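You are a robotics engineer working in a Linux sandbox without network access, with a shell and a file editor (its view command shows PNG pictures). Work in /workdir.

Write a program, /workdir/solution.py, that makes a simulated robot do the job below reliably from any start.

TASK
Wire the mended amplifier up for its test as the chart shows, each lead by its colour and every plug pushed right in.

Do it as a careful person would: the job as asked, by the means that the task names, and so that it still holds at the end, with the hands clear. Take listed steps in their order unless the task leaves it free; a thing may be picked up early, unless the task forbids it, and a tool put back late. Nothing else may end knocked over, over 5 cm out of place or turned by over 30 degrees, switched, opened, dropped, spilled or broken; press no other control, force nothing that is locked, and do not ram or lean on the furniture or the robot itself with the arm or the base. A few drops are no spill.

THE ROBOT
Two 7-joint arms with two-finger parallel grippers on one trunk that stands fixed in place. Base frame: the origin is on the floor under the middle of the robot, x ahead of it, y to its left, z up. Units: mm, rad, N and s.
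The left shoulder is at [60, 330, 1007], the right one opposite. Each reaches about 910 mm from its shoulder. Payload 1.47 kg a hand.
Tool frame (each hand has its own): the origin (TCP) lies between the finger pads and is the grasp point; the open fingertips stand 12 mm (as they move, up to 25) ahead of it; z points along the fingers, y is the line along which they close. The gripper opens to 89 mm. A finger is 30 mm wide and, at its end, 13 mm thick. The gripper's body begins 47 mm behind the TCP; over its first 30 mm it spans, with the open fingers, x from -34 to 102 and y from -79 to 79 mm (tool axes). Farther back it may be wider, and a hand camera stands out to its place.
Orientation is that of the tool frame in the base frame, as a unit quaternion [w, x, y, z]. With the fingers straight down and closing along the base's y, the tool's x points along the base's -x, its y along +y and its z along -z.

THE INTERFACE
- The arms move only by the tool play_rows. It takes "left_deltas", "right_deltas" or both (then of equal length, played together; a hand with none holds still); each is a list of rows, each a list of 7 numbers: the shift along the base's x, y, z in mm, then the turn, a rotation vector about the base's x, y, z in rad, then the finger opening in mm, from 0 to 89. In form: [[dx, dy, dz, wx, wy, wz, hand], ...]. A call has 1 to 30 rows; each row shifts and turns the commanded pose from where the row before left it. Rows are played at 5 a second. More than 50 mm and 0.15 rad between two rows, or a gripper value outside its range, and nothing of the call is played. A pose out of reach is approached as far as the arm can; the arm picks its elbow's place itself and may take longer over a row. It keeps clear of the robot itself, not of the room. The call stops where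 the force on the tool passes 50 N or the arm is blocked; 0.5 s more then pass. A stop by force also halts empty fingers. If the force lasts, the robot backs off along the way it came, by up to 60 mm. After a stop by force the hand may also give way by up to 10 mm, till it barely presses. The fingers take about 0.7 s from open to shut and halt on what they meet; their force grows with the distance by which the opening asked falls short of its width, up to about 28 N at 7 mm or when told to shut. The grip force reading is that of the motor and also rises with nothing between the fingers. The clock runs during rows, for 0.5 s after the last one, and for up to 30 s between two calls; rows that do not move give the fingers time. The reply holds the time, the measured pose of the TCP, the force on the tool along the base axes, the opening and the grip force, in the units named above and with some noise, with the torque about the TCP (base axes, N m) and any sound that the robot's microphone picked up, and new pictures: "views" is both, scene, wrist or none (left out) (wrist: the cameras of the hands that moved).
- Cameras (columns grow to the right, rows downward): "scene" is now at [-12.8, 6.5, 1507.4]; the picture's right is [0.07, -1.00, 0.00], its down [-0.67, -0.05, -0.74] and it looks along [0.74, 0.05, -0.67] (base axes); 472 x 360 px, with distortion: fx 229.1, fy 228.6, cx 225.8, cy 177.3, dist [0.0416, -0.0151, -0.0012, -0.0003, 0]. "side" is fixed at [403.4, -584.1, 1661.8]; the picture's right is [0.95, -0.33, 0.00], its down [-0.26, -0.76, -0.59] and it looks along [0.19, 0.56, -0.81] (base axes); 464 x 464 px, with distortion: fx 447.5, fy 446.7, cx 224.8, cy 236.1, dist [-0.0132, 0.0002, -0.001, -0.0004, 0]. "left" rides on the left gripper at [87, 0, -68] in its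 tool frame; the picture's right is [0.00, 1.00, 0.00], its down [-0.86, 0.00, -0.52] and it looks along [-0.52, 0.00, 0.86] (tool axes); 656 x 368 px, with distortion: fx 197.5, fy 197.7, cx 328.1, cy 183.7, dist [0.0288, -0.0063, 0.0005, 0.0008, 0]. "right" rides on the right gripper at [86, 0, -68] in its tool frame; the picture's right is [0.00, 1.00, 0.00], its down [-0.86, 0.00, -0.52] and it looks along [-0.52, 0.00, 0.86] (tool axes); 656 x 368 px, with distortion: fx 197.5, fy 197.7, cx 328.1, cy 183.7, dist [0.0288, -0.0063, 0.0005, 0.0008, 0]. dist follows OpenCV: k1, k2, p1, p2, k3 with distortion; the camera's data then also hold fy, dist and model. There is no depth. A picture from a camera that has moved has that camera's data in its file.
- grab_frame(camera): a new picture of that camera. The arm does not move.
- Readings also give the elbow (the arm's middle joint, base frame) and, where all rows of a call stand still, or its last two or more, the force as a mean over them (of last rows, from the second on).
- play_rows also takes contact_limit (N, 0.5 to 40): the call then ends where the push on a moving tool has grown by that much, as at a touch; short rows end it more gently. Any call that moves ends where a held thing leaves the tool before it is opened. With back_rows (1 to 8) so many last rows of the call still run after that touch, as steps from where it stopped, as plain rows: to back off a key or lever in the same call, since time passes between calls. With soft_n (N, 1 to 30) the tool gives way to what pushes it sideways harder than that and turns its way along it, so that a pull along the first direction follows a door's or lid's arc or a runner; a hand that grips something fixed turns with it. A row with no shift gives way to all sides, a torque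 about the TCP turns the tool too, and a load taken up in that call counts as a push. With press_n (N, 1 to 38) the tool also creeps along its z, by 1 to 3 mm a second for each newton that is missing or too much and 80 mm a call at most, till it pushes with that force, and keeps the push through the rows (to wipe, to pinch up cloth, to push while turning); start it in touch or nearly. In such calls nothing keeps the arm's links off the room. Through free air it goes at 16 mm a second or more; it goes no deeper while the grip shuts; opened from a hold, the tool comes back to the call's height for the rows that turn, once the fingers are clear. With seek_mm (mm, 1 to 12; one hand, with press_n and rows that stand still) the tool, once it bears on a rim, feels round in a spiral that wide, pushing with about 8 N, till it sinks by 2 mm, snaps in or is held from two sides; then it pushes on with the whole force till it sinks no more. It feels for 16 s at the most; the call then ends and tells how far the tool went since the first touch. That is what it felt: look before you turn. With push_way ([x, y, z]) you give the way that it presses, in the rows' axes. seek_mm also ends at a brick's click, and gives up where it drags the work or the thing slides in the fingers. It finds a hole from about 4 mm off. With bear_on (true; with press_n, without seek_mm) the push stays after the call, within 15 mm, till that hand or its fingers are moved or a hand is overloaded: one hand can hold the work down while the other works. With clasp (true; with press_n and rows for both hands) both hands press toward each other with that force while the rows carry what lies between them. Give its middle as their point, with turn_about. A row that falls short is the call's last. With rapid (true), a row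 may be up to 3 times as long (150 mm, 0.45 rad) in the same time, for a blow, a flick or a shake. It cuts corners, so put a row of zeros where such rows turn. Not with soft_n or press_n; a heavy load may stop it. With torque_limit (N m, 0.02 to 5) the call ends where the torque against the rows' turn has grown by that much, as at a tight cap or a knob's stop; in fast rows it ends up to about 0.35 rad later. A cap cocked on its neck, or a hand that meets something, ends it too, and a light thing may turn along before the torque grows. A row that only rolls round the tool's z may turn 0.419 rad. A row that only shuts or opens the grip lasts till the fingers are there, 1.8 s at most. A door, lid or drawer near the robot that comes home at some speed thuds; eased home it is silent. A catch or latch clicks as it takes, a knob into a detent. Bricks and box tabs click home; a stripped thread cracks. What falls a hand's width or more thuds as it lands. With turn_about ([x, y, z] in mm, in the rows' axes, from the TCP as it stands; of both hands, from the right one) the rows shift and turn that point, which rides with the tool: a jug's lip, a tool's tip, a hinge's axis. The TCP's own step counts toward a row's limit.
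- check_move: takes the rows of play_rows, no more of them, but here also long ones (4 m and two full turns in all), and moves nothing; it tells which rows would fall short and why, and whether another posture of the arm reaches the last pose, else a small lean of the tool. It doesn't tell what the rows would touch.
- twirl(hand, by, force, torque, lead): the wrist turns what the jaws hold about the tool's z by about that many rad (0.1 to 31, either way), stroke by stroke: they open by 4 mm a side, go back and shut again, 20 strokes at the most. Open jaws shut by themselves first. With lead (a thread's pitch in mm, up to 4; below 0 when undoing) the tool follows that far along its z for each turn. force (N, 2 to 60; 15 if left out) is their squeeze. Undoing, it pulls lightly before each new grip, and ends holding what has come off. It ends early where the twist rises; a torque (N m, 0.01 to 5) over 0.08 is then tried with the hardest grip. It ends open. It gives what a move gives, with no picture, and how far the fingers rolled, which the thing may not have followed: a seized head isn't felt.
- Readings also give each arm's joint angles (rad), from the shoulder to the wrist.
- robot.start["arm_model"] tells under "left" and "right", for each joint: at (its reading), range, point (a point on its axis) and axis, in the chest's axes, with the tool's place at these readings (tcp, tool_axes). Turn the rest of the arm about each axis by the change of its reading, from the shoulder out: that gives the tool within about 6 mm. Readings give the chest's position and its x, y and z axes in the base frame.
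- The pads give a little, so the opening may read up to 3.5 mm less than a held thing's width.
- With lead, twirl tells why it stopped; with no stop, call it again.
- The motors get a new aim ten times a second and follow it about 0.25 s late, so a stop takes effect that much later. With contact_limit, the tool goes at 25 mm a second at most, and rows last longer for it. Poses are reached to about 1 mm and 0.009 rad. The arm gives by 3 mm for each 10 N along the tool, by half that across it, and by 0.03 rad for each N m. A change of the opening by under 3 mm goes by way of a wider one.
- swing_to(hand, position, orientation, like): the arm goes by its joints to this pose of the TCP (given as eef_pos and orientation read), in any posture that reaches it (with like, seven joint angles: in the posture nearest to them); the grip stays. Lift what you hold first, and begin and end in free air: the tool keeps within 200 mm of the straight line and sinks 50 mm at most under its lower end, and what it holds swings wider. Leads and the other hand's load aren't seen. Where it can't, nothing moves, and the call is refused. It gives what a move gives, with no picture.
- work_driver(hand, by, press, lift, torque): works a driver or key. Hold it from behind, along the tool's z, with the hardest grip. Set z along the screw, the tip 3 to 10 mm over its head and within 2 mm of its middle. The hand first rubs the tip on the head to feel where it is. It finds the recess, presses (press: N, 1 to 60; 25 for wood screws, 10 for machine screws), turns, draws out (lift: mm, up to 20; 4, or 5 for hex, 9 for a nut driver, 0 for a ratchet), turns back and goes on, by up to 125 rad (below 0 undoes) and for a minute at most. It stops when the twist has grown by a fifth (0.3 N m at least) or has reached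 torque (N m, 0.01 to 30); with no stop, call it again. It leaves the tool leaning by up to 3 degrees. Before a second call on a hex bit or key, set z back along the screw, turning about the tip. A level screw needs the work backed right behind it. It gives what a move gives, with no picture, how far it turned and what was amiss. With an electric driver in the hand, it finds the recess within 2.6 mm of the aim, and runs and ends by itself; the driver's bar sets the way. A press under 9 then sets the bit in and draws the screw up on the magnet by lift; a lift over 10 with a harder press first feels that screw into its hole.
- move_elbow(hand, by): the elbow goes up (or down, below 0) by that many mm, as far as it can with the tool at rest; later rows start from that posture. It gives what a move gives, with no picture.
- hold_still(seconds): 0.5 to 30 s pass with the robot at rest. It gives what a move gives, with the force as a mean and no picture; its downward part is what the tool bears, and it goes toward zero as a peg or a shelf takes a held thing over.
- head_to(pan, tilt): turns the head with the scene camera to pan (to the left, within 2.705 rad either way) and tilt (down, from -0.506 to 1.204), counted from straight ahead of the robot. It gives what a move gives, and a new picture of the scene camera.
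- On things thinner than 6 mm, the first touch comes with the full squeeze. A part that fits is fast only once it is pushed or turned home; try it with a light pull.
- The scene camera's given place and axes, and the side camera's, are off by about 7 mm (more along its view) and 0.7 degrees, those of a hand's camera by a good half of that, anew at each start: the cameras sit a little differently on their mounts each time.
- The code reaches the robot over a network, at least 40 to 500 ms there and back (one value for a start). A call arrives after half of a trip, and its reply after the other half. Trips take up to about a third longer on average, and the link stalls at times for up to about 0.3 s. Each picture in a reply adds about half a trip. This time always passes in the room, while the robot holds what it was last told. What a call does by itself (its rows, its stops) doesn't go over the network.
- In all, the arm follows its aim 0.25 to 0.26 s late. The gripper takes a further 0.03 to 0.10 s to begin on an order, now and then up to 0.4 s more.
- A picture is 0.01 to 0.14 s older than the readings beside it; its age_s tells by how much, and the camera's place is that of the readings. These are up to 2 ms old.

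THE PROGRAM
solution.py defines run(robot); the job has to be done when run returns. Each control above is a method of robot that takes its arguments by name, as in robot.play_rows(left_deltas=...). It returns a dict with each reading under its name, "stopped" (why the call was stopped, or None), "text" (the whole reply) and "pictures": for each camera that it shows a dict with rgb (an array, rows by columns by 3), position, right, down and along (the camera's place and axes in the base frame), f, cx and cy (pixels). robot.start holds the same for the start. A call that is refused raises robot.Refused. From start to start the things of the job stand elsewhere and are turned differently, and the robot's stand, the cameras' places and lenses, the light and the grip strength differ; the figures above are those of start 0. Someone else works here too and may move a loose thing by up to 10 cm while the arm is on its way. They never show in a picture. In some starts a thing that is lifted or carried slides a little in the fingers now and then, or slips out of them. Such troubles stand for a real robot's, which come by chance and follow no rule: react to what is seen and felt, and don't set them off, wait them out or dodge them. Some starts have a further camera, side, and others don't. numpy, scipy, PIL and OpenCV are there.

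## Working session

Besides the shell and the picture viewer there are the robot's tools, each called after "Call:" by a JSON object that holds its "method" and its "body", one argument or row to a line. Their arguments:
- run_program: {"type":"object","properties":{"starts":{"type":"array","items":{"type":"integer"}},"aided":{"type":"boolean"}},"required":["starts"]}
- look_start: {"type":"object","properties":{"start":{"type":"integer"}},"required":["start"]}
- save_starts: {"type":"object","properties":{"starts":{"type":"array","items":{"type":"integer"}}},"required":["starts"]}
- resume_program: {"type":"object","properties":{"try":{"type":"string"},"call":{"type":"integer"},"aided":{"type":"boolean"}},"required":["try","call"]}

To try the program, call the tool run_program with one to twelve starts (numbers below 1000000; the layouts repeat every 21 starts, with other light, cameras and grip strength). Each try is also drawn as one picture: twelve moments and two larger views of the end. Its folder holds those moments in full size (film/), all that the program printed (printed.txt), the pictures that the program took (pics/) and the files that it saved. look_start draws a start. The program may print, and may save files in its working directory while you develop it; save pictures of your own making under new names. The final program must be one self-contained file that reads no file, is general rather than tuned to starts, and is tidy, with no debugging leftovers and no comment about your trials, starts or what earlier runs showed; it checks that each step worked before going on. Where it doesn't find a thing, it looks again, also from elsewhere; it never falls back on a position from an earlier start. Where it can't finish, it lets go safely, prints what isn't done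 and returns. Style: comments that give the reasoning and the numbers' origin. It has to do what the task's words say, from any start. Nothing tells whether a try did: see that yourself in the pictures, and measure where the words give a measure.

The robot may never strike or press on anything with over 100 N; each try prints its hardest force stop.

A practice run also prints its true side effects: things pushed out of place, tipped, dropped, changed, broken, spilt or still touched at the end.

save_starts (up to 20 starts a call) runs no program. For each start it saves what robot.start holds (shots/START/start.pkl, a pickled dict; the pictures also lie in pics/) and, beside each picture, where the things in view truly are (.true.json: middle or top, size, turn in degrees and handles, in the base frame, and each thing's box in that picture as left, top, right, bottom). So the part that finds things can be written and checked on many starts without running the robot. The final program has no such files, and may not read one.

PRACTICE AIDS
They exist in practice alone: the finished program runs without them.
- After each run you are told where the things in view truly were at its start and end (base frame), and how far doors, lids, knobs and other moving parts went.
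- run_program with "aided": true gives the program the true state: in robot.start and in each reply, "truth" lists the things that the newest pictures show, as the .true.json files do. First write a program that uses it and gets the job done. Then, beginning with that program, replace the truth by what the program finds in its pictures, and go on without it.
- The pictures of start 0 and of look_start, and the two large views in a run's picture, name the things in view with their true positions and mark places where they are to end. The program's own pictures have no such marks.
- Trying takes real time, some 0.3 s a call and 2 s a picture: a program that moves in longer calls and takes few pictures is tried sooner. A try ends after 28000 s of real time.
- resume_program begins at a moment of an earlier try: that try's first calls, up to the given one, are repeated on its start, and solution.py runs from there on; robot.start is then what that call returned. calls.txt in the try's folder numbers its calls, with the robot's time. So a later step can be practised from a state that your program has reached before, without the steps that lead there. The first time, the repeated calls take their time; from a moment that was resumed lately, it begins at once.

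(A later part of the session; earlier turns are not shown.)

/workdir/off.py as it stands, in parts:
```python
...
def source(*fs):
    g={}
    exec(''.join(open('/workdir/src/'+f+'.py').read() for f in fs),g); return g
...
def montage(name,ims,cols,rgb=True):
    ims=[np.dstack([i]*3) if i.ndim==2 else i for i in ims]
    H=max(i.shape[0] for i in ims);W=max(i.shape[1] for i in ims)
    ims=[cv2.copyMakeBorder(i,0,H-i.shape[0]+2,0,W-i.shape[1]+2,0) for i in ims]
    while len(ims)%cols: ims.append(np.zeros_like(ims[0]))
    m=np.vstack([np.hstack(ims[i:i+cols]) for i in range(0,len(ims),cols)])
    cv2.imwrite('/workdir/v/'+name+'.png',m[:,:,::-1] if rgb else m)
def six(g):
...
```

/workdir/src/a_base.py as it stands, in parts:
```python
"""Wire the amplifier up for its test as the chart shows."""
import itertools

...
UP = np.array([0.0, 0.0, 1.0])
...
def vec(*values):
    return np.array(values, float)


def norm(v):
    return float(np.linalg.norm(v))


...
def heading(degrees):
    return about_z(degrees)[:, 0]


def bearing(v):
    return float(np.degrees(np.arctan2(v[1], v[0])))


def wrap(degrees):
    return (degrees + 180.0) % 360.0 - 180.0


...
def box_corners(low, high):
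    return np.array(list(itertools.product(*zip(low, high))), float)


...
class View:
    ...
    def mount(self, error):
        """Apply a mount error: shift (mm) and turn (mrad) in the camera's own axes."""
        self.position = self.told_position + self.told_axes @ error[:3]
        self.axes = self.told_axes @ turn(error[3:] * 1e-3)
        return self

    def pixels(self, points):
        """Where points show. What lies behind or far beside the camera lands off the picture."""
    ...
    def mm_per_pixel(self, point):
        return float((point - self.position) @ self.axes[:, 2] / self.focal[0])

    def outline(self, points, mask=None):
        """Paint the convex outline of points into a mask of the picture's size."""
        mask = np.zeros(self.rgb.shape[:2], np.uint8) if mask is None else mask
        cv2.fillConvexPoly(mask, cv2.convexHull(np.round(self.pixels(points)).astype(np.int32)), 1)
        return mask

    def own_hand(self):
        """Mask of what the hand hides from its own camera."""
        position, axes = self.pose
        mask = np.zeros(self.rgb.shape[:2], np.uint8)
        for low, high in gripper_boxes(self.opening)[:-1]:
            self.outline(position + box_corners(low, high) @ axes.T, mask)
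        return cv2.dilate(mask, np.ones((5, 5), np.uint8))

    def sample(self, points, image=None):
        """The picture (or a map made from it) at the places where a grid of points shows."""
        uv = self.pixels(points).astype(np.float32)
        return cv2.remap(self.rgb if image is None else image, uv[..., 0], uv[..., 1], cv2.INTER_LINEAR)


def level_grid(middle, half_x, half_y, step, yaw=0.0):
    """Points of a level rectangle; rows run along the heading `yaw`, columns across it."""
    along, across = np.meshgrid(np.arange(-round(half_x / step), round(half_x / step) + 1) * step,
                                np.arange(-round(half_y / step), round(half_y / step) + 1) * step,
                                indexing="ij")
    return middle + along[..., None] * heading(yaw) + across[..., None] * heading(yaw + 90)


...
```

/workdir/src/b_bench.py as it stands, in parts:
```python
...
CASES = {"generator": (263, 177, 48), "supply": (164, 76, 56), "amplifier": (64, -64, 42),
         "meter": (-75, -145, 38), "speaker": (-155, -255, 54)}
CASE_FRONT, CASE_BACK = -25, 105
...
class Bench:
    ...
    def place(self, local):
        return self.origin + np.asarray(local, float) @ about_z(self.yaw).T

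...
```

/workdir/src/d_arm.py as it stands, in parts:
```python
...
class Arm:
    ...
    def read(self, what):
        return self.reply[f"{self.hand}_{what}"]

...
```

View /workdir/v/a.png

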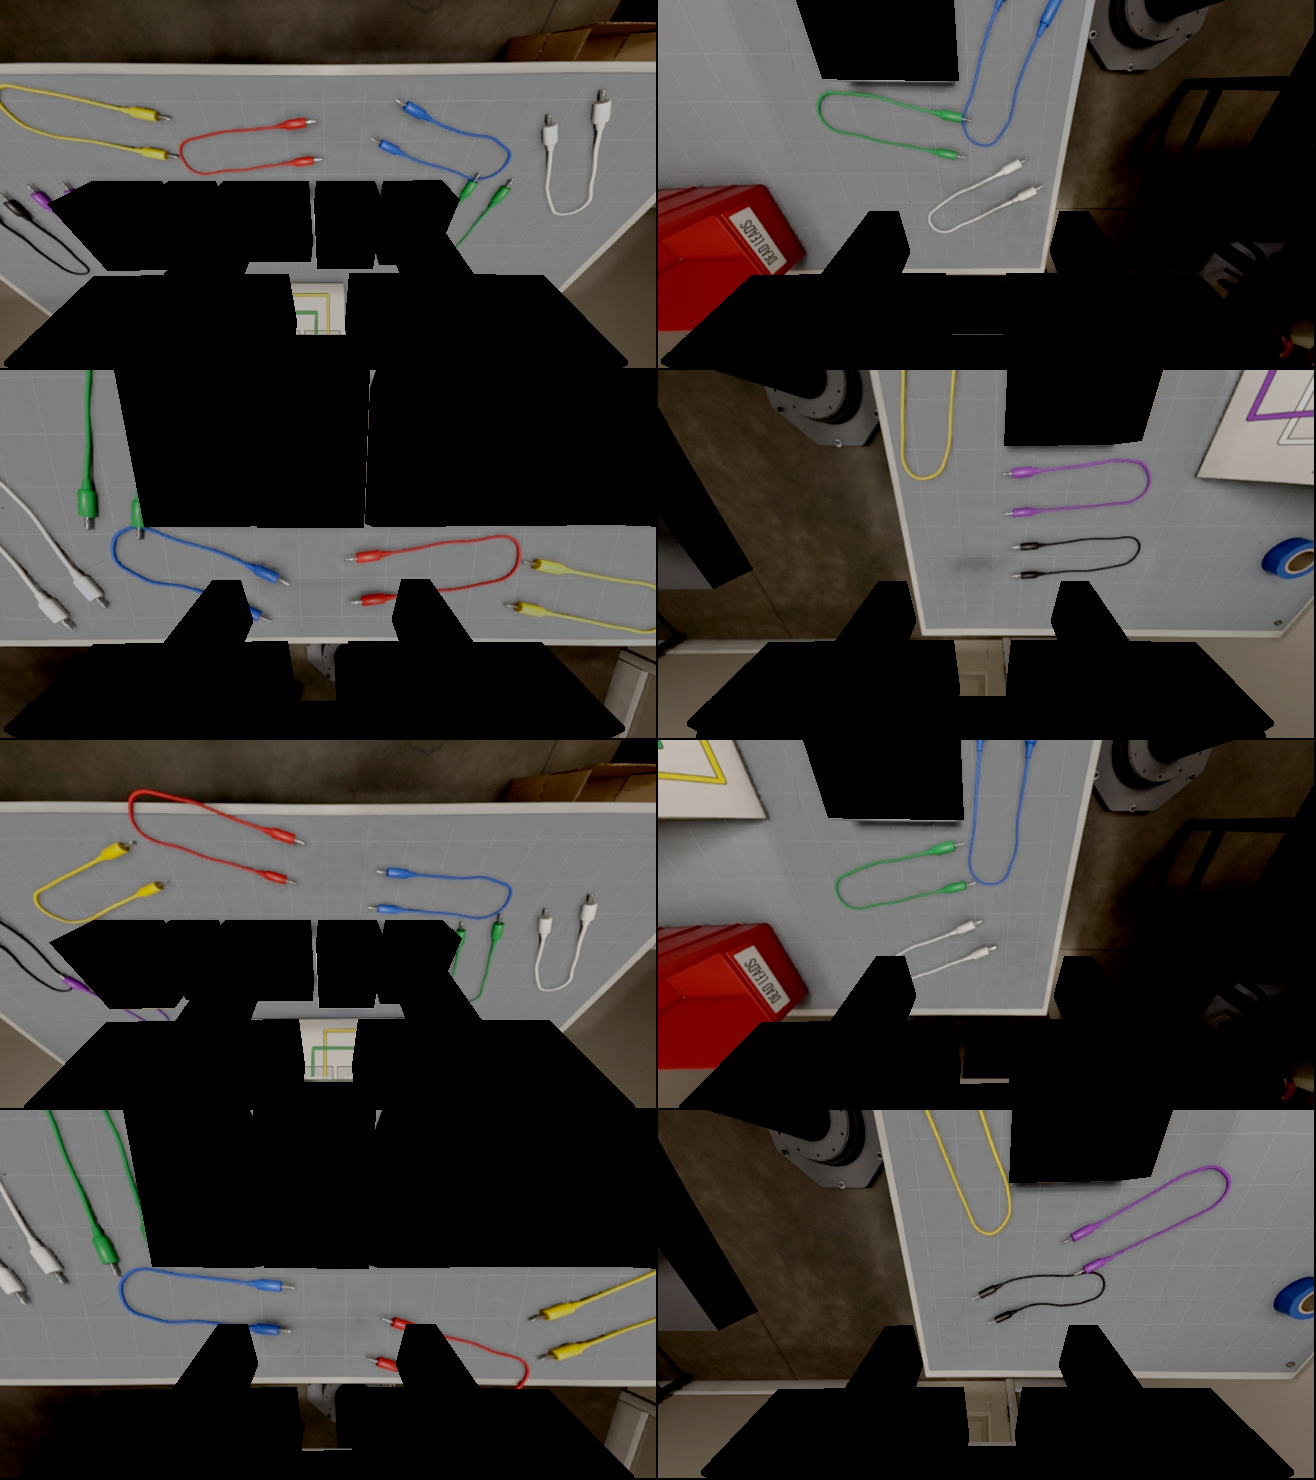

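```bash
cd /workdir && cat > src/c_leads.py <<'E'


# ---------------------------------------------------------------- the leads

MAT = ((-165, -575), (190, 593))  # Corners of the mat as far back as the chart, in bench axes.
# Hue of each lead against the mat, in degrees. White and black go by brightness instead.
HUES = {"red": 5, "yellow": 55, "green": 132, "blue": -144, "purple": -72}
COLOURS = (*HUES, "white", "black")
# A plug, measured in close pictures: its radius along its axis, counted forward from the
# shoulder where the pin comes out. From behind: cable, cone and body.
PLUG_RADIUS, PIN_LENGTH = 5.5, 15.0
PLUG_PROFILE = ((-48, -39, -38, -27.5, -27, 0), (1.8, 1.8, 2.2, 4.2, PLUG_RADIUS, PLUG_RADIUS))


def colour_share(ratio, colour):
    """How much (0 to 1) of each pixel has this colour, from its log ratio to a grey ground."""
    r, g, b = np.moveaxis(ratio, -1, 0)
    tint = (2 * r - g - b) / np.sqrt(6) + 1j * (g - b) / np.sqrt(2)
    if colour in HUES:
        tint = tint * np.exp(-1j * np.radians(HUES[colour]))
        share = (tint.real - 2 * np.abs(tint.imag) - 0.08) / 0.3
    else:
        level = (r + g + b) / 3
        share = (level - 0.1) / 0.25 if colour == "white" else (-level - 0.25) / 0.4
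        share = np.minimum(share, (0.3 - np.abs(tint)) / 0.1)
    return np.clip(share, 0, 1).astype(np.float32)


class Look:
    """A picture of the bench, sorted into the leads' colours."""

    def __init__(self, view, bench):
        self.view, self.bench = view.mount(bench.mounts[view.hand]), bench
        self.hidden = view.own_hand()
        for left, right, height in CASES.values():
            view.outline(bench.place(box_corners((CASE_FRONT, right, 0), (CASE_BACK, left, height))), self.hidden)
        self.ratio = self.against_mat()
        self.open = (1 - self.hidden).astype(np.float32)

    def against_mat(self):
        """The log ratio of each pixel to the bare mat around it, which is free of the light's
        colour and of soft shadows. The mat's colour is found by leaving out what differs."""
        (front, right), (back, left) = MAT
        corners = np.array([(front, right, 0), (back, right, 0), (back, left, 0), (front, left, 0)])
        rim = np.linspace(corners, np.roll(corners, -1, 0), 40, axis=1).reshape(-1, 3)
        sight = np.zeros_like(self.hidden)
        cv2.fillPoly(sight, [np.round(self.view.pixels(self.bench.place(rim))).astype(np.int32)], 1)
        sight = sight > self.hidden
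        log = np.log(self.view.rgb.astype(np.float32) + 10)
        if not sight.any():
            return np.zeros_like(log)
        tint = log - log.mean(-1, keepdims=True)
        grey = sight & (np.linalg.norm(tint - np.median(tint[sight], 0), axis=-1) < 0.1)
        bare, usual = grey, np.median(log[sight], 0)
        for spread, tolerance in ((16, 0.4), (10, 0.2), (7, 0.2)):
            weight = bare.astype(np.float32)
            mat = cv2.GaussianBlur(log * weight[..., None], (0, 0), spread) + 1e-3 * usual
            mat /= cv2.GaussianBlur(weight, (0, 0), spread)[..., None] + 1e-3
            bare = grey & (np.linalg.norm(log - mat, axis=-1) < tolerance)
        return log - mat

    def misfit(self, share, shoulder, axis):
        """Seen less expected outline of a plug, on a sheet through its axis that faces the
        camera; and how much of the plug is in sight."""
        ray = shoulder - 15 * axis - self.view.position
        across = np.cross(axis, ray)
        slope = norm(across) / max(abs(axis @ ray), 1e-3)
        along, aside, rings = np.arange(-45, 6.1), np.arange(-9, 9.1), np.arange(-48, 0.1, 0.5)
        radii = np.interp(rings, *PLUG_PROFILE)
        # Each ring of the plug shows as an ellipse; together they make its outline.
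        gaps = np.hypot(((along[:, None, None] - rings) * min(slope, 4.0)), aside[:, None]) - radii
        expected = np.clip(0.5 - gaps.min(-1) / (1 + self.view.mm_per_pixel(shoulder)), 0, 1)
        sheet = shoulder + along[:, None, None] * axis + aside[:, None] * across / norm(across)
        sight = self.view.sample(sheet, self.open)
        misses = (self.view.sample(sheet, share) - expected) * sight / np.sqrt((expected ** 2).sum())
        return misses.ravel(), (sight * expected).sum() / expected.sum()

    def fit(self, share, shoulder, yaw):
        """The level plug that best fits near a guess, with a score of at most 1."""
        def pose(x):
            axis = heading(x[2])
            return vec(x[0], x[1], shoulder[2]) + 15 * axis, axis

        first = vec(*(shoulder - 15 * heading(yaw))[:2], yaw)
        x = first + least_squares(lambda d: self.misfit(share, *pose(first + d - 100))[0], np.full(3, 100.0),
                                  diff_step=0.005, x_scale=(1, 1, 4), max_nfev=15, xtol=5e-4).x - 100
        misses, sight = self.misfit(share, *pose(x))
        return Plug(*pose(x), 1 - misses @ misses / max(sight, 0.1) - (1 - sight), self)

    def plugs(self, colour, least=0.6):
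        """The plugs of a colour that lie on the bench, the surest first."""
        share = colour_share(self.ratio, colour) * self.open
        (front, right), (back, left) = MAT
        grid = level_grid(self.bench.place(((front + back) / 2, (left + right) / 2, PLUG_RADIUS)),
                          (back - front) / 2 + 15, (left - right) / 2 + 15, 1.0, self.bench.yaw)
        flat = self.view.sample(grid, share)
        # A plug's body fills a small square, unlike a cable, but not a large one.
        body = cv2.blur(flat, (9, 9)) - cv2.blur(flat, (41, 41))
        body[np.linalg.norm(grid - self.view.position, axis=-1) > 450] = 0
        found = []
        for _ in range(8):
            i, j = np.unravel_index(np.argmax(body), body.shape)
            if body[i, j] < 0.5:
                break
            cv2.circle(body, (int(j), int(i)), 14, 0, -1)
            guesses = [(grid[i, j] + ahead * heading(yaw), yaw) for yaw in range(0, 360, 20) for ahead in (7, 14, 21)]
            guesses.sort(key=lambda g: norm(self.misfit(share, g[0], heading(g[1]))[0]))
            plug = self.fit(share, *guesses[0])
            turned = self.fit(share, plug.shoulder - 31 * plug.axis, plug.yaw + 180)
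            found.append(max(plug, turned, key=lambda p: p.score))
        return distinct(plug for plug in found if plug.score > least)


class Plug:
    """A loose plug: where its pin leaves the body, the way the pin points, and who saw it."""

    def __init__(self, shoulder, axis, score, look):
        self.shoulder, self.axis, self.score, self.look = shoulder, axis, score, look
        self.yaw, self.middle = bearing(axis), shoulder - 15 * axis


def distinct(plugs):
    kept = []
    for plug in sorted(plugs, key=lambda p: -p.score):
        if all(norm(plug.middle - other.middle) > 10 for other in kept):
            kept.append(plug)
    return kept
E
cat > t4.py <<'E'
from off import *
import time
g=source('a_base','b_bench','c_leads'); globals().update({k:v for k,v in g.items() if not k.startswith('__')})
D=six(g); E=[]; ims=[]
for s,(b,vs,tr) in D.items():
    if s not in (0,4,6): continue
    for i,v in enumerate(vs):
        if i%4==3: continue
        t0=time.time(); L=Look(v,b); line=f'{s} v{i}:'; im=cv2.resize(v.rgb,None,fx=1,fy=1)
        for c in COLOURS:
            for p in L.plugs(c,0.3):
                T=[t for t in tr if t['name']==c+' plug']; e=''
                if T:
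                    t=min(T,key=lambda t:norm((np.array(t['centre'])-p.middle)[:2])); a=heading(t['yaw']-90); d=p.shoulder-(np.array(t['centre'])+5*a)
                    e=f'({d@a:.1f},{d@np.cross(UP,a):.1f},{wrap(p.yaw-t["yaw"]+90):.0f})'
                line+=f' {c[:3]} {p.score:.2f}{e}'
                q=np.round(v.pixels([p.middle,p.shoulder+15*p.axis])).astype(int); cv2.arrowedLine(im,tuple(q[0].tolist()),tuple(q[1].tolist()),(0,255,255) if p.score>.6 else (255,0,255),1)
        print(line,f'{time.time()-t0:.1f}s')
        if s==6: ims.append(im)
montage('a',ims,2)
E
python3 t4.py
```

```text
0 v0: red 0.89(-0.2,-0.2,-0) red 0.86(0.1,-0.8,-0) red 0.70(-11.6,-0.8,-1) red 0.64(-61.4,-0.1,2) red 0.61(-117.9,-1.1,-2) red 0.40(-178.6,-9.7,104) yel 0.87(-0.8,-0.4,0) yel 0.87(-1.1,-0.3,-0) yel 0.75(-12.6,-0.4,-1) yel 0.66(-45.8,0.6,-0) yel 0.63(-127.6,-1.1,-177) gre 0.97(-0.5,-1.0,-1) gre 0.86(-1.8,-1.5,-2) gre 0.49(-78.5,0.7,178) blu 0.96(-0.9,-0.0,-0) blu 0.95(-1.0,0.2,-0) blu 0.69(-15.2,0.1,0) blu 0.69(-14.9,0.4,0) whi 0.89 whi 0.89 whi 0.70 whi 0.69 whi 0.37 bla 0.42(129.2,-653.0,89) bla 0.35(169.2,-211.9,81) bla 0.32(164.4,-265.1,-90) 10.9s
0 v1: red 0.37(527.7,-93.4,118) red 0.33(556.2,-84.2,-17) gre 0.97(0.1,0.1,0) gre 0.96(-1.0,-0.1,0) blu 0.85(-1.5,-0.2,-1) whi 0.97 whi 0.96 whi 0.76 bla 0.51(114.0,-802.3,90) bla 0.32(116.8,-777.7,83) 6.6s
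0 v2: red 0.89(0.1,0.5,1) red 0.86(-0.2,0.8,1) red 0.50(-171.0,-10.9,-165) red 0.38(-179.5,1.3,-104) yel 0.91(-2.0,-0.0,1) yel 0.88(-1.4,0.1,1) gre 0.95(1.3,-0.3,-1) gre 0.44(-77.7,3.2,175) blu 0.96(-0.4,-0.8,-1) whi 0.89 whi 0.87 whi 0.63 whi 0.61 whi 0.35 bla 0.54(108.2,-868.9,83) bla 0.44(172.1,-158.3,77) bla 0.39(78.1,-805.3,20) bla 0.39(56.6,-758.8,20) 9.6s
0 v4: red 0.87(1.8,2.1,-0) red 0.82(2.0,2.0,-0) red 0.74(-8.1,1.6,-1) red 0.63(-68.9,2.0,1) red 0.56(-171.3,1.2,-176) yel 0.83(-0.7,1.5,0) yel 0.83(-0.3,1.8,0) yel 0.63(-56.3,2.4,1) yel 0.60(-29.0,1.6,-1) yel 0.59(-38.8,0.4,-3) yel 0.57(-170.1,9.6,166) blu 0.94(-1.7,-2.3,-0) blu 0.94(-1.8,-2.3,-0) pur 0.97 pur 0.59 whi 0.79 whi 0.76 whi 0.76 whi 0.71 whi 0.70 whi 0.33 bla 0.85(3.6,-1.7,2) bla 0.77(-6.5,-2.6,1) bla 0.63(-17.8,-2.7,3) bla 0.52(-36.0,-5.9,1) 8.6s
0 v5: yel 0.54(-168.1,2.3,172) yel 0.52(-177.4,-8.6,-167) pur 0.97 pur 0.96 whi 0.76 whi 0.76 whi 0.74 whi 0.72 whi 0.70 bla 0.94(0.8,-2.1,0) bla 0.92(1.6,-1.3,-0) bla 0.53(186.7,-34.4,-92) bla 0.47(199.4,95.6,79) 6.1s
0 v6: red 0.89(1.2,-0.3,0) red 0.80(1.2,0.2,2) yel 0.84(0.2,0.0,1) yel 0.80(-0.3,-1.7,-1) yel 0.60(-50.5,-0.6,2) yel 0.46(-80.4,-4.9,-174) blu 0.95(-0.7,1.1,-1) blu 0.94(-1.0,0.3,-1) blu 0.51(-83.6,1.8,179) blu 0.49(-83.5,3.0,179) pur 0.97 whi 0.69 whi 0.68 whi 0.63 whi 0.63 bla 0.73(2.6,-4.1,-5) bla 0.65(0.8,-3.9,-5) bla 0.62(-16.9,-2.3,-2) bla 0.54(-45.5,1.2,8) bla 0.35(-89.8,2.5,178) 9.2s
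4 v0: red 0.87(2.1,-0.2,1) red 0.86(3.1,-0.7,0) red 0.61(-39.5,0.1,2) red 0.59(-160.7,0.6,-177) red 0.54(-173.1,0.3,-178) yel 0.82(0.7,-0.7,-1) yel 0.77(1.6,-1.6,-2) yel 0.63(-43.8,-0.9,-1) yel 0.57(-163.5,0.8,175) blu 0.95(-1.5,0.0,1) blu 0.95(-2.5,1.1,1) blu 0.38(-177.1,16.3,151) blu 0.34(-178.9,-29.3,-130) whi 0.79 whi 0.74 whi 0.73 whi 0.32 bla 0.43(369.0,-453.2,117) bla 0.34(195.1,-40.3,-62) bla 0.31(208.3,-71.1,109) 8.8s
4 v1: red 0.55(568.1,32.2,11) red 0.32(551.7,75.0,21) gre 0.97(-2.0,-0.7,-1) gre 0.96(-2.0,-0.7,-0) blu 0.51(0.4,0.2,0) blu 0.46(-0.4,1.1,0) whi 0.94 whi 0.94 whi 0.74 bla 0.55(457.1,-661.3,-60) bla 0.39(448.0,-642.4,-62) bla 0.38(538.4,-841.1,-55) 6.2s
4 v2: red 0.91(1.0,-0.6,1) red 0.90(0.2,-0.4,1) red 0.36(-176.3,29.3,105) yel 0.76(-1.0,-1.8,-1) yel 0.60(-113.8,-3.1,0) yel 0.53(-86.3,-2.7,0) yel 0.39(-161.8,-3.6,-73) yel 0.37(-172.2,-1.2,95) gre 0.94(-1.4,-1.5,-1) gre 0.46(-83.7,2.3,176) blu 0.81(-1.4,0.8,-0) blu 0.38(-0.5,-0.1,2) blu 0.37(-182.2,18.6,152) whi 0.68 whi 0.63 whi 0.59 bla 0.39(481.7,-723.3,-60) bla 0.39(477.1,-712.5,-60) bla 0.38(470.7,-696.7,-59) bla 0.35(262.7,-681.9,23) 9.6s
4 v4: red 0.91(2.0,-1.1,0) red 0.90(2.4,-1.2,0) red 0.53(-176.4,5.3,172) red 0.38(-182.9,-35.2,-114) red 0.35(-156.1,6.1,50) yel 0.87(2.6,-1.4,-0) yel 0.83(2.1,-0.8,1) yel 0.60(-130.7,-3.6,-177) pur 0.96 whi 0.84 whi 0.80 whi 0.74 whi 0.70 whi 0.66 whi 0.34 bla 0.53(103.7,120.4,-69) bla 0.52(111.9,101.2,-66) bla 0.30(311.5,-317.1,-64) 8.5s
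4 v5: pur 0.97 pur 0.97 whi 0.76 whi 0.75 whi 0.74 whi 0.73 whi 0.73 whi 0.67 whi 0.67 whi 0.65 bla 0.89(-0.4,-1.4,0) bla 0.84(-0.8,-2.0,0) bla 0.54(111.5,95.9,109) bla 0.36(138.6,30.1,-64) 5.7s
4 v6: red 0.88(3.1,-0.9,1) red 0.63(3.0,0.2,4) red 0.62(-114.7,0.2,4) red 0.57(-173.4,2.7,174) yel 0.86(1.9,-0.8,1) yel 0.61(-52.3,-1.5,2) yel 0.59(-48.7,-1.7,2) yel 0.49(-179.0,-13.1,-165) blu 0.93(-1.5,0.0,0) blu 0.93(-2.7,1.1,1) pur 0.96 whi 0.69 whi 0.69 whi 0.62 bla 0.66(2.2,-8.5,-6) bla 0.55(-34.7,-5.2,4) 11.2s
6 v0: red 0.89(-0.6,-0.4,-0) red 0.87(0.4,-0.7,-1) red 0.63(-113.2,-1.1,-2) red 0.63(-92.6,-2.2,-5) red 0.62(-32.5,-0.5,-0) yel 0.87(-1.6,0.2,-1) yel 0.84(-2.4,-1.1,-1) yel 0.78(-14.6,-0.5,-1) yel 0.75(233.8,-230.7,-159) yel 0.51(284.3,-205.1,30) yel 0.36(302.9,-198.5,98) gre 0.94(-6.5,-0.3,0) gre 0.37(-9.2,-1.3,-6) blu 0.96(-0.6,0.8,1) blu 0.94(0.4,0.3,1) whi 0.93 whi 0.92 whi 0.70 whi 0.39 whi 0.30 bla 0.46(253.8,-124.6,-72) bla 0.37(253.1,-121.0,105) bla 0.37(257.8,-134.4,105) bla 0.36(262.8,-149.3,105) bla 0.30(282.7,-206.7,104) 10.3s
6 v1: red 0.51(595.4,31.7,16) gre 0.96(-2.0,0.4,0) gre 0.96(-0.9,0.1,-0) gre 0.76(-11.8,0.0,-0) blu 0.59(-1.3,0.0,1) whi 0.96 whi 0.94 whi 0.76 whi 0.74 whi 0.70 bla 0.56(451.2,-706.8,111) 6.7s
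6 v2: red 0.90(0.1,0.4,0) red 0.54(-0.4,1.0,3) red 0.52(-170.7,0.4,179) red 0.40(-182.2,-18.8,-154) yel 0.90(-3.2,1.4,-0) yel 0.89(-2.6,0.2,-0) gre 0.93(-0.8,0.7,-0) gre 0.53(-2.0,0.8,2) blu 0.96(-1.0,-0.1,0) blu 0.90(-0.4,-0.6,0) whi 0.93 whi 0.93 whi 0.65 whi 0.61 bla 0.46(246.5,-110.2,-66) 8.1s
6 v4: red 0.87(0.9,-0.1,-0) red 0.84(1.6,-0.1,-1) red 0.71(-13.0,-0.3,-1) red 0.61(-57.9,-0.7,-0) red 0.57(-171.2,-0.9,-175) yel 0.82(-0.4,0.3,-2) yel 0.79(-0.8,-1.1,-3) yel 0.65(-43.9,-0.6,-4) yel 0.63(-124.8,-1.1,-175) blu 0.93(-0.3,-0.1,1) blu 0.93(-1.6,0.5,1) pur 0.97 pur 0.96 whi 0.78 whi 0.73 whi 0.71 whi 0.70 whi 0.68 whi 0.61 whi 0.38 bla 0.83(0.4,0.3,-0) bla 0.42(353.3,-421.8,119) bla 0.35(223.1,-31.0,-67) 9.8s
6 v5: yel 0.53(-174.6,6.7,168) yel 0.39(-183.2,-14.6,-146) pur 0.97 pur 0.97 whi 0.77 whi 0.76 whi 0.75 whi 0.71 whi 0.70 whi 0.68 whi 0.67 bla 0.92(1.4,0.8,0) bla 0.91(1.2,1.5,-0) bla 0.41(173.9,51.0,104) bla 0.33(190.6,1.1,-68) 6.3s
6 v6: red 0.90(1.7,-0.0,0) red 0.40(1.7,0.8,8) red 0.39(-165.4,3.8,67) yel 0.84(-0.5,-0.6,-1) yel 0.77(-0.3,0.3,-1) yel 0.54(-168.7,8.8,163) yel 0.47(-178.2,-7.8,-165) yel 0.39(-176.5,1.4,99) blu 0.93(-2.5,-0.2,0) blu 0.92(-2.5,0.4,1) pur 0.96 pur 0.43 whi 0.68 whi 0.66 whi 0.65 whi 0.65 whi 0.64 whi 0.64 bla 0.68(-27.0,-2.7,-180) bla 0.33(289.5,-236.4,102) 9.1s
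```

```bash
cd /workdir && cat > t5.py <<'E'
from off import *
g=source('a_base','b_bench','c_leads'); globals().update({k:v for k,v in g.items() if not k.startswith('__')})
D=six(g); ims=[]
for s,(b,vs,tr) in D.items():
    for i in (4,5,6):
        v=vs[i]; L=Look(v,b)
        t=[t for t in tr if t['name']=='black plug'][0]; a=heading(t['yaw']-90); P=np.array(t['centre'])+5*a; P[2]=747.5
        G=level_grid(P-15*a,40,16,0.25,t['yaw']-90)
        ims.append(v.sample(G))
for c,i in (('white',1),('white',2),('purple',5),('purple',6),('green',2),('yellow',6)):
  for s in (0,2,9):
    b,vs,tr=D[s]; v=vs[i]; L=Look(v,b); p=L.plugs(c)
    if p:
        p=p[0]; G=level_grid(p.middle,40,16,0.25,p.yaw); ims.append(v.sample(G)); x=np.median(v.sample(level_grid(p.middle+3*p.axis,8,3,1,p.yaw),L.ratio).reshape(-1,3),0); t=(2*x[0]-x[1]-x[2])/6**.5+1j*(x[1]-x[2])/2**.5
        print(c,s,i,round(x.mean(),2),round(abs(t),2),round(np.degrees(np.angle(t))))
montage('a',ims,12)
E
python3 t5.py
```

```text
white 0 1 0.65 0.03 54
white 2 1 0.62 0.08 31
white 9 1 0.6 0.07 32
white 0 2 0.48 0.04 -142
white 2 2 0.55 0.05 29
white 9 2 0.57 0.03 38
purple 0 5 0.04 0.52 -72
purple 2 5 0.01 0.53 -70
purple 9 5 0.02 0.53 -70
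purple 0 6 -0.08 0.54 -70
purple 2 6 -0.1 0.56 -69
purple 9 6 -0.05 0.54 -70
green 0 2 -0.29 0.51 129
green 2 2 -0.31 0.52 131
green 9 2 -0.35 0.57 130
yellow 0 6 0.2 1.21 54
yellow 2 6 0.16 1.25 54
yellow 9 6 0.01 1.2 51
```

View /workdir/v/a.png

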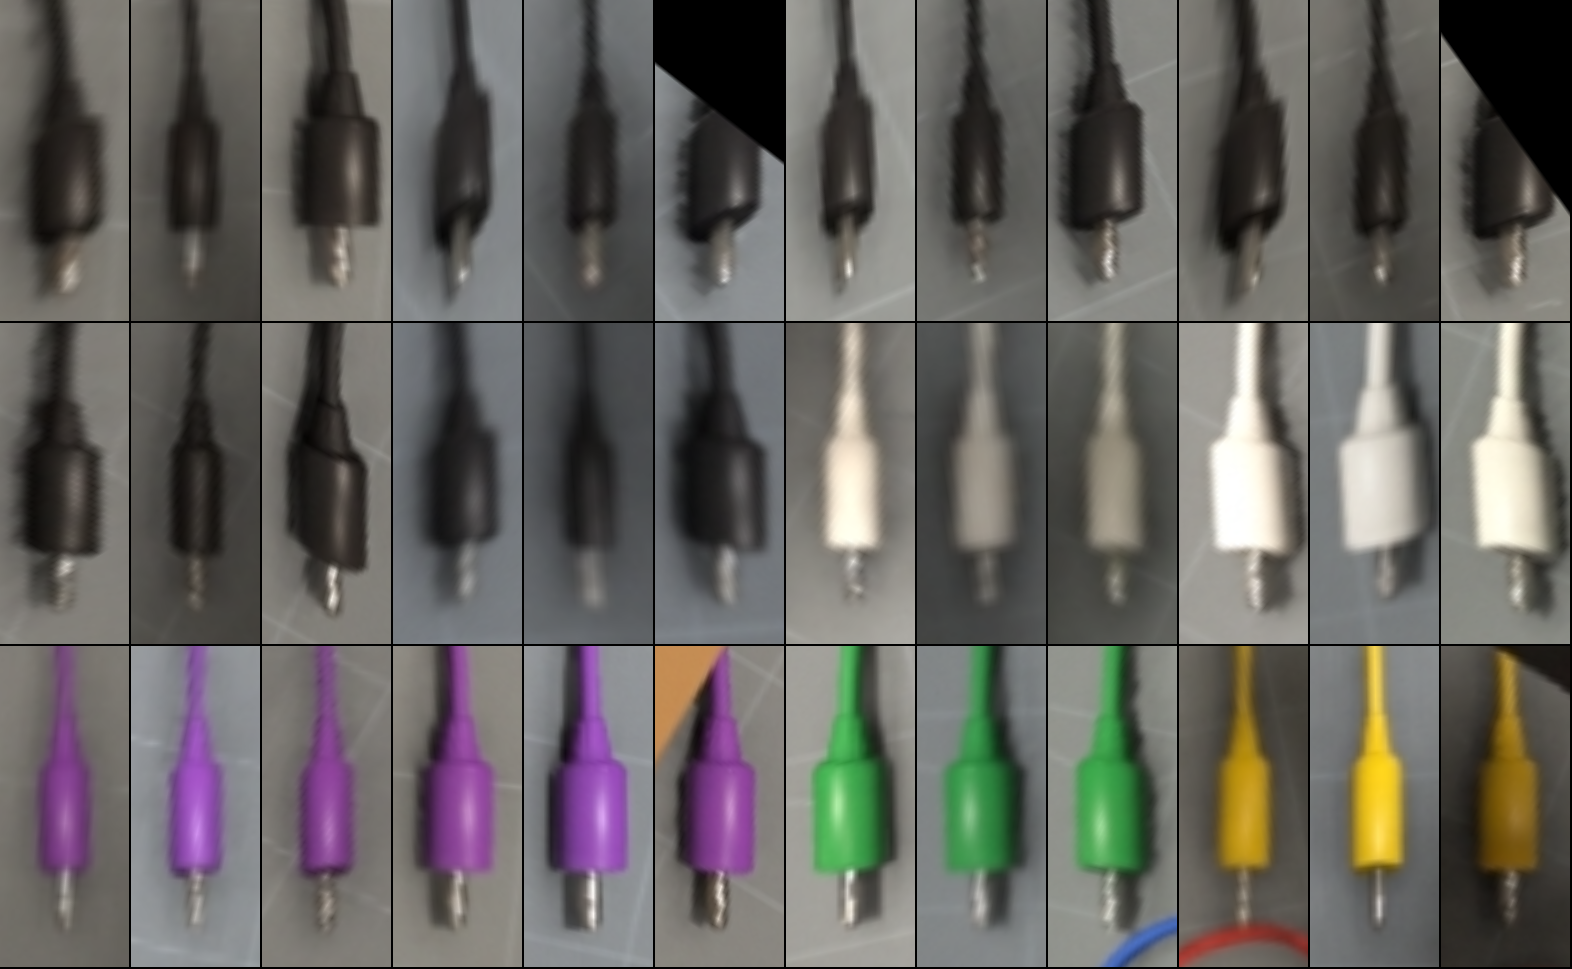

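```bash
cd /workdir && sed -i 's/^import itertools$/import functools\nimport itertools/' src/a_base.py && python3 - <<'E'
s=open('/workdir/src/c_leads.py').read()
a=s.index('PLUG_PROFILE'); b=s.index('class Look')
s=s[:a]+'''PLUG_PROFILE = ((-54, -39, -38, -27.5, -27, 0), (1.8, 1.8, 2.2, 4.2, PLUG_RADIUS, PLUG_RADIUS))
ALONG, ASIDE = np.meshgrid(np.arange(-50, 12.1), np.arange(-9, 9.1), indexing="ij")


@functools.lru_cache(maxsize=None)
def plug_outline(slant, blur):
    """A plug as it shows on a sheet through its axis, to a camera `slant` degrees off that axis.
    Each ring of the plug shows as an ellipse; together they make its outline."""
    rings = np.arange(-54, 0.1, 0.5)
    gaps = np.hypot((ALONG[..., None] - rings) * np.tan(np.radians(min(slant, 76))), ASIDE[..., None])
    return np.clip(0.5 - (gaps - np.interp(rings, *PLUG_PROFILE)).min(-1) / blur, 0, 1)


def colour_strength(ratio, colour):
    """How strongly each pixel has this colour, from its log ratio to a grey ground.
    A lead of that colour gives 0.4 to 1.4."""
    r, g, b = np.moveaxis(ratio, -1, 0)
    tint = (2 * r - g - b) / np.sqrt(6) + 1j * (g - b) / np.sqrt(2)
    if colour in HUES:
        tint = tint * np.exp(-1j * np.radians(HUES[colour]))
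        strength = tint.real - 3 * np.maximum(np.abs(tint.imag) - 0.15 * tint.real - 0.02, 0)
    else:
        level = (r + g + b) / 3
        strength = (level if colour == "white" else -level - 0.2) - 5 * np.maximum(np.abs(tint) - 0.2, 0)
    return np.maximum(strength, 0).astype(np.float32)


'''+s[b:]
a=s.index('    def misfit'); b=s.index('class Plug')
s=s[:a]+'''    def misfit(self, strength, shoulder, axis):
        """Seen less expected outline of a plug, and how much of the plug is in sight."""
        ray = shoulder - 15 * axis - self.view.position
        across = np.cross(axis, ray)
        slant = np.degrees(np.arctan2(norm(across), abs(axis @ ray)))
        expected = plug_outline(4 * round(slant / 4), 1 + round(2 * self.view.mm_per_pixel(shoulder)) / 2)
        sheet = shoulder + ALONG[..., None] * axis + ASIDE[..., None] * across / norm(across)
        seen, sight = np.moveaxis(self.view.sample(sheet, strength), -1, 0)
        in_sight = (sight * expected).sum() / expected.sum()
        sight = sight * ((ALONG < 0) | (np.abs(ASIDE) > 3))  # The bare pin may look any colour.
        level = max((seen * expected ** 4).sum() / max((sight * expected ** 4).sum(), 1), 0.35)
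        misses = (np.clip(seen / level * 2 - 0.5, 0, 1) - expected) * sight / np.sqrt((expected ** 2).sum())
        return misses.ravel(), in_sight

    def fit(self, strength, middle, yaw):
        """The level plug that fits best near a guess, with a score of at most 1."""
        def pose(x):
            axis = heading(yaw + 4 * (x[2] - 100))
            return middle + vec(x[0] - 100, x[1] - 100, 0) + 15 * axis, axis

        # The unknowns are counted from 100, which makes the trial steps 0.5 mm and 2 degrees.
        x = least_squares(lambda x: self.misfit(strength, *pose(x))[0], np.full(3, 100.0),
                          diff_step=0.005, max_nfev=12, xtol=1e-3).x
        misses, in_sight = self.misfit(strength, *pose(x))
        return Plug(*pose(x), in_sight - misses @ misses / max(in_sight, 0.1), self)

    def plugs(self, colour, least=0.65):
        """The plugs of a colour that lie on the bench, the surest first."""
        strength = np.dstack([colour_strength(self.ratio, colour) * self.open, self.open])
        (front, right), (back, left) = MAT
        grid = level_grid(self.bench.place(((front + back) / 2, (left + right) / 2, PLUG_RADIUS)),
                          (back - front) / 2 + 15, (left - right) / 2 + 15, 1.0, self.bench.yaw)
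        flat = np.minimum(self.view.sample(grid, strength[..., 0].copy()), 1.0)
        # A plug's body fills a small square, unlike a cable, and leaves a large one mostly bare.
        body = cv2.morphologyEx(flat, cv2.MORPH_OPEN, np.ones((6, 6), np.uint8))
        body = cv2.GaussianBlur(body, (0, 0), 3) - 2 * cv2.blur(body, (61, 61))
        body[np.linalg.norm(grid - self.view.position, axis=-1) > 420] = 0
        found = []
        for _ in range(8):
            i, j = np.unravel_index(np.argmax(body), body.shape)
            if body[i, j] < 0.15:
                break
            cv2.circle(body, (int(j), int(i)), 16, 0, -1)
            yaw = min(range(0, 360, 20), key=lambda yaw: norm(
                self.misfit(strength, grid[i, j] + 14 * heading(yaw), heading(yaw))[0]))
            plug = self.fit(strength, grid[i, j], yaw)
            turned = self.fit(strength, plug.middle, plug.yaw + 180)
            found.append(max(plug, turned, key=lambda p: p.score))
        return distinct(plug for plug in found if plug.score > least)


'''+s[b:]
open('/workdir/src/c_leads.py','w').write(s)
E
sed -i 's/L.plugs(c,0.3)/L.plugs(c,0.45)/; s/if s not in (0,4,6)/if s not in (0,4,6,15)/' t4.py; python3 t4.py
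```

```text
0 v0: red 0.97(0.0,-0.3,-0) red 0.97(-0.0,0.2,0) red 0.68(-140.1,-0.8,-179) red 0.54(-171.7,-2.1,-176) red 0.48(-24.4,-0.8,2) yel 0.93(-0.1,0.1,-1) yel 0.93(-0.6,-0.2,-1) gre 0.98(-0.0,-1.1,-1) gre 0.86(-0.6,-0.9,-1) blu 0.97(-0.1,-0.0,-0) blu 0.97(-0.3,0.3,-0) whi 0.92 whi 0.92 whi 0.47 2.6s
0 v1: gre 0.97(0.4,0.1,0) gre 0.97(-0.2,-0.0,0) blu 0.79(0.7,-0.0,-0) blu 0.71(-12.8,0.6,1) whi 0.96 whi 0.90 whi 0.68 whi 0.46 1.6s
0 v2: red 0.96(0.2,0.5,1) red 0.89(-0.1,1.0,1) yel 0.93(0.7,-0.4,0) yel 0.91(0.1,-0.2,0) gre 0.97(1.3,-0.1,-0) gre 0.57(3.7,-3.4,-2) gre 0.48(-19.5,-2.8,-5) blu 0.97(0.2,-0.9,-1) whi 0.89 whi 0.87 whi 0.65 whi 0.64 whi 0.63 whi 0.57 2.2s
0 v4: red 0.97(0.9,2.3,-0) red 0.96(0.7,1.8,-1) red 0.67(-71.1,1.5,1) red 0.64(-49.0,1.8,2) yel 0.96(-0.7,2.1,0) yel 0.95(-1.1,1.5,0) yel 0.69(-57.2,1.9,1) yel 0.65(-85.7,1.8,4) blu 0.98(-0.3,-2.2,-0) blu 0.97(0.1,-2.2,-0) pur 0.97 pur 0.63 pur 0.48 bla 0.71(-28.9,-4.1,-180) 1.8s
0 v5: pur 0.97 pur 0.97 whi 0.62 whi 0.62 whi 0.61 whi 0.61 whi 0.61 bla 0.91(0.8,-2.3,0) bla 0.68(-7.4,-2.0,0) 1.6s
0 v6: red 0.98(0.5,-0.1,1) red 0.83(2.9,0.7,3) yel 0.96(-0.3,0.0,0) yel 0.94(-0.9,-1.3,-0) blu 0.88(-3.8,1.0,0) blu 0.86(-4.6,1.8,0) pur 0.97 whi 0.70 whi 0.70 whi 0.66 whi 0.64 whi 0.52 bla 0.68(5.2,-6.9,-6) bla 0.62(-14.8,-3.0,-2) bla 0.62(0.2,-6.1,-6) 2.3s
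4 v0: red 0.97(2.3,-0.6,0) red 0.97(1.8,-0.1,1) red 0.61(-174.5,-3.0,-172) yel 0.95(-0.1,-0.1,0) yel 0.92(0.7,-0.9,-0) yel 0.69(-46.7,-0.8,-1) yel 0.67(-77.5,-0.9,3) yel 0.63(-106.1,-0.8,-179) blu 0.96(-0.5,0.6,2) blu 0.95(-1.5,1.6,2) whi 0.77 1.8s
4 v1: gre 0.97(-1.3,-0.6,-0) gre 0.97(-1.1,-0.7,-0) blu 0.67(-11.2,1.5,2) blu 0.58(-11.2,2.7,2) whi 0.91 whi 0.90 bla 0.49(529.9,-830.9,-61) 1.5s
4 v2: red 0.97(0.7,-0.2,1) red 0.94(1.1,-0.6,1) yel 0.77(0.2,-1.8,-0) yel 0.59(-104.9,-3.9,-1) yel 0.59(-79.8,-3.5,-1) gre 0.90(-0.9,-0.6,2) blu 0.52(-36.1,-0.5,-176) whi 0.63 whi 0.55 2.0s
4 v4: red 0.97(3.7,-1.2,1) red 0.97(3.0,-0.7,1) red 0.60(-176.9,-5.2,-171) yel 0.94(1.5,-1.1,0) yel 0.93(0.9,-1.1,-1) yel 0.65(-54.7,-1.6,1) yel 0.64(-124.9,-4.1,-176) pur 0.97 whi 0.71 bla 0.77(-3.8,-0.9,3) bla 0.77(-4.9,-1.3,3) 1.8s
4 v5: pur 0.97 pur 0.97 whi 0.63 whi 0.62 whi 0.62 whi 0.62 whi 0.61 whi 0.61 whi 0.60 bla 0.83(-3.2,-1.7,2) bla 0.67(-79.3,125.2,-154) bla 0.65(-5.1,-1.3,4) 1.3s
4 v6: red 0.96(2.7,-0.4,2) red 0.70(-151.3,-3.9,-175) red 0.64(-106.3,-0.5,3) red 0.64(8.5,1.9,9) yel 0.96(0.9,-0.7,1) yel 0.67(-49.1,-2.2,2) yel 0.63(-109.3,-4.2,-1) yel 0.63(-88.3,-4.1,-178) blu 0.96(-0.7,0.1,1) blu 0.94(-1.1,1.8,2) blu 0.62(-21.7,0.3,-1) pur 0.93 pur 0.54 whi 0.65 whi 0.60 whi 0.52 whi 0.49 whi 0.47 bla 0.62(-35.6,-8.0,-179) bla 0.56(-37.4,-7.3,-177) bla 0.56(6.1,-11.0,-8) bla 0.54(7.0,-12.3,-10) 2.4s
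6 v0: red 0.97(-0.3,-0.1,0) red 0.97(0.1,-0.3,-0) red 0.65(-113.1,-0.3,1) red 0.53(-106.7,-4.5,-173) yel 0.95(-0.7,0.5,-1) yel 0.94(-1.6,-0.5,-2) yel 0.67(-43.8,0.1,-5) yel 0.65(-38.6,-0.8,-3) blu 0.96(0.3,1.1,1) blu 0.94(0.9,1.0,2) whi 0.88 whi 0.51 2.0s
6 v1: gre 0.97(0.6,0.1,0) gre 0.97(0.4,0.2,0) gre 0.73(-10.6,0.7,2) blu 0.66(-7.0,1.2,2) whi 0.97 whi 0.94 whi 0.62 1.8s
6 v2: red 0.97(0.1,0.5,1) red 0.57(-0.7,1.4,5) yel 0.96(-1.3,1.0,-1) yel 0.95(-1.0,-0.1,-0) gre 0.95(0.1,0.8,0) gre 0.45(-4.0,1.5,7) blu 0.96(0.3,0.3,1) blu 0.88(0.4,-0.4,1) whi 0.87 whi 0.79 whi 0.66 whi 0.63 whi 0.52 whi 0.49 2.2s
6 v4: red 0.97(0.0,0.3,-0) red 0.96(0.4,0.2,-0) red 0.57(-93.7,-2.8,-174) red 0.57(-149.3,-1.4,-177) red 0.55(-170.7,-1.6,-174) yel 0.94(-0.7,0.9,-1) yel 0.94(-0.7,-0.3,-1) yel 0.65(-41.8,-0.2,-2) yel 0.65(-118.0,-0.5,-178) blu 0.96(1.2,0.2,2) blu 0.96(-0.1,0.8,2) pur 0.97 pur 0.92 pur 0.71 whi 0.46 whi 0.45 2.1s
6 v5: yel 0.67(-96.0,1.1,-1) yel 0.65(-124.5,-2.7,-176) yel 0.50(-67.6,0.3,180) pur 0.97 pur 0.97 pur 0.64 whi 0.65 whi 0.62 whi 0.60 whi 0.60 whi 0.59 whi 0.58 whi 0.57 bla 0.78(-2.6,0.5,1) bla 0.74(-3.9,1.3,2) bla 0.65(58.1,-155.0,19) 1.9s
6 v6: red 0.98(0.9,0.3,1) yel 0.96(-0.4,0.0,-0) yel 0.87(-0.2,0.7,-1) yel 0.63(-96.8,-0.2,-2) blu 0.96(0.9,0.4,1) blu 0.94(0.0,1.2,2) pur 0.96 pur 0.52 whi 0.68 whi 0.68 whi 0.66 whi 0.66 whi 0.65 bla 0.59(-24.2,-4.8,-179) 2.1s
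15 v0: red 0.97(1.1,0.0,0) red 0.96(1.3,-0.7,0) yel 0.97(-0.7,-0.6,-0) yel 0.97(-0.7,-1.2,-0) yel 0.67(-52.1,-1.8,-1) gre 0.66(-0.2,0.5,-2) blu 0.94(0.0,1.1,1) blu 0.78(0.0,3.5,5) whi 0.87 whi 0.76 whi 0.60 2.0s
15 v1: yel 0.53(294.5,-319.4,78) gre 0.96(0.1,0.1,0) gre 0.96(-0.7,-0.2,1) whi 0.96 whi 0.96 whi 0.64 bla 0.72(-44.1,-685.4,5) 1.6s
15 v2: red 0.97(0.4,-0.5,1) red 0.97(1.2,0.1,1) yel 0.97(-0.3,-1.2,0) yel 0.97(-0.5,-0.5,1) gre 0.92(1.7,1.1,3) gre 0.78(-6.8,0.5,-1) gre 0.45(-19.8,-2.9,-4) blu 0.81(0.8,3.0,5) blu 0.72(-31.5,-1.0,-173) whi 0.90 whi 0.90 whi 0.63 whi 0.58 whi 0.46 bla 0.62(99.3,-492.9,-81) bla 0.54(102.1,-510.7,-76) 2.3s
15 v4: red 0.98(1.9,-0.1,0) red 0.98(1.4,-0.6,0) yel 0.96(-0.6,-1.1,-1) yel 0.94(-1.2,-0.7,-0) yel 0.74(-53.0,-0.9,-0) yel 0.59(-20.6,-1.6,-2) yel 0.56(-150.8,-2.7,-178) blu 0.97(0.4,0.3,0) blu 0.93(0.3,0.7,1) pur 0.98 pur 0.52 whi 0.69 bla 0.80(0.1,-5.1,-6) bla 0.76(-0.3,-5.0,-6) 1.8s
15 v5: yel 0.55(-161.7,-0.8,176) pur 0.98 pur 0.98 whi 0.67 whi 0.65 whi 0.64 whi 0.62 whi 0.45 bla 0.92(-2.6,-1.2,0) bla 0.91(-1.8,-1.8,1) 1.7s
15 v6: red 0.98(1.6,0.1,1) red 0.88(0.6,-0.5,2) red 0.65(-178.6,-12.6,-166) yel 0.97(0.2,-1.0,0) yel 0.92(-0.1,-1.3,-1) yel 0.58(-20.4,-1.9,-0) yel 0.48(-66.2,-2.3,-1) blu 0.97(-0.0,0.9,0) blu 0.97(-0.6,0.5,-0) pur 0.97 pur 0.96 pur 0.53 pur 0.53 pur 0.52 whi 0.72 whi 0.68 whi 0.68 whi 0.63 whi 0.53 bla 0.80(-1.9,-7.9,-7) bla 0.73(-1.0,-9.0,-7) bla 0.57(-49.7,-4.9,5) bla 0.50(-45.3,-2.8,172) 3.2s
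```

```bash
cd /workdir && cat > t5.py <<'E'
from off import *
g=source('a_base','b_bench','c_leads'); globals().update({k:v for k,v in g.items() if not k.startswith('__')})
D=six(g); ims=[]; ims2=[]
for s,(b,vs,tr) in D.items():
    for i in (4,5):
        v=vs[i]; L=Look(v,b)
        t=[t for t in tr if t['name']=='black plug'][0]; a=heading(t['yaw']-90); P=np.array(t['centre'])+5*a; P[2]=747.5
        G=level_grid(P-15*a,40,16,0.25,t['yaw']-90)
        ims.append(np.clip(-v.sample(G,L.ratio).mean(-1)*180,0,255).astype(np.uint8))
        x=v.sample(level_grid(P-14*a,10,12,2,t['yaw']-90),L.ratio).mean(-1).mean(0)
        if i==5: print(s,i,x)
montage('a',ims,12)
E
python3 t5.py
```

```text
0 5 [-0.15 -0.18 -0.32 -0.87 -1.1  -0.79 -0.53 -0.69 -0.89 -0.43 -0.06 -0.02 -0.01]
2 5 [-0.13 -0.18 -0.22 -0.41 -0.96 -1.01 -0.76 -0.66 -0.85 -0.77 -0.22 -0.07 -0.06]
4 5 [-0.2  -0.26 -0.46 -1.22 -1.12 -0.72 -0.47 -0.82 -0.9  -0.22 -0.04 -0.03 -0.01]
6 5 [-0.08 -0.14 -0.18 -0.29 -0.93 -1.14 -0.9  -0.59 -0.72 -1.   -0.55 -0.1  -0.06]
9 5 [-0.08 -0.13 -0.15 -0.6  -1.17 -0.9  -0.43 -0.44 -0.87 -0.68 -0.13 -0.04 -0.02]
15 5 [-0.15 -0.22 -0.36 -0.71 -1.09 -0.94 -0.65 -0.57 -0.66 -0.47 -0.17 -0.04 -0.01]
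```

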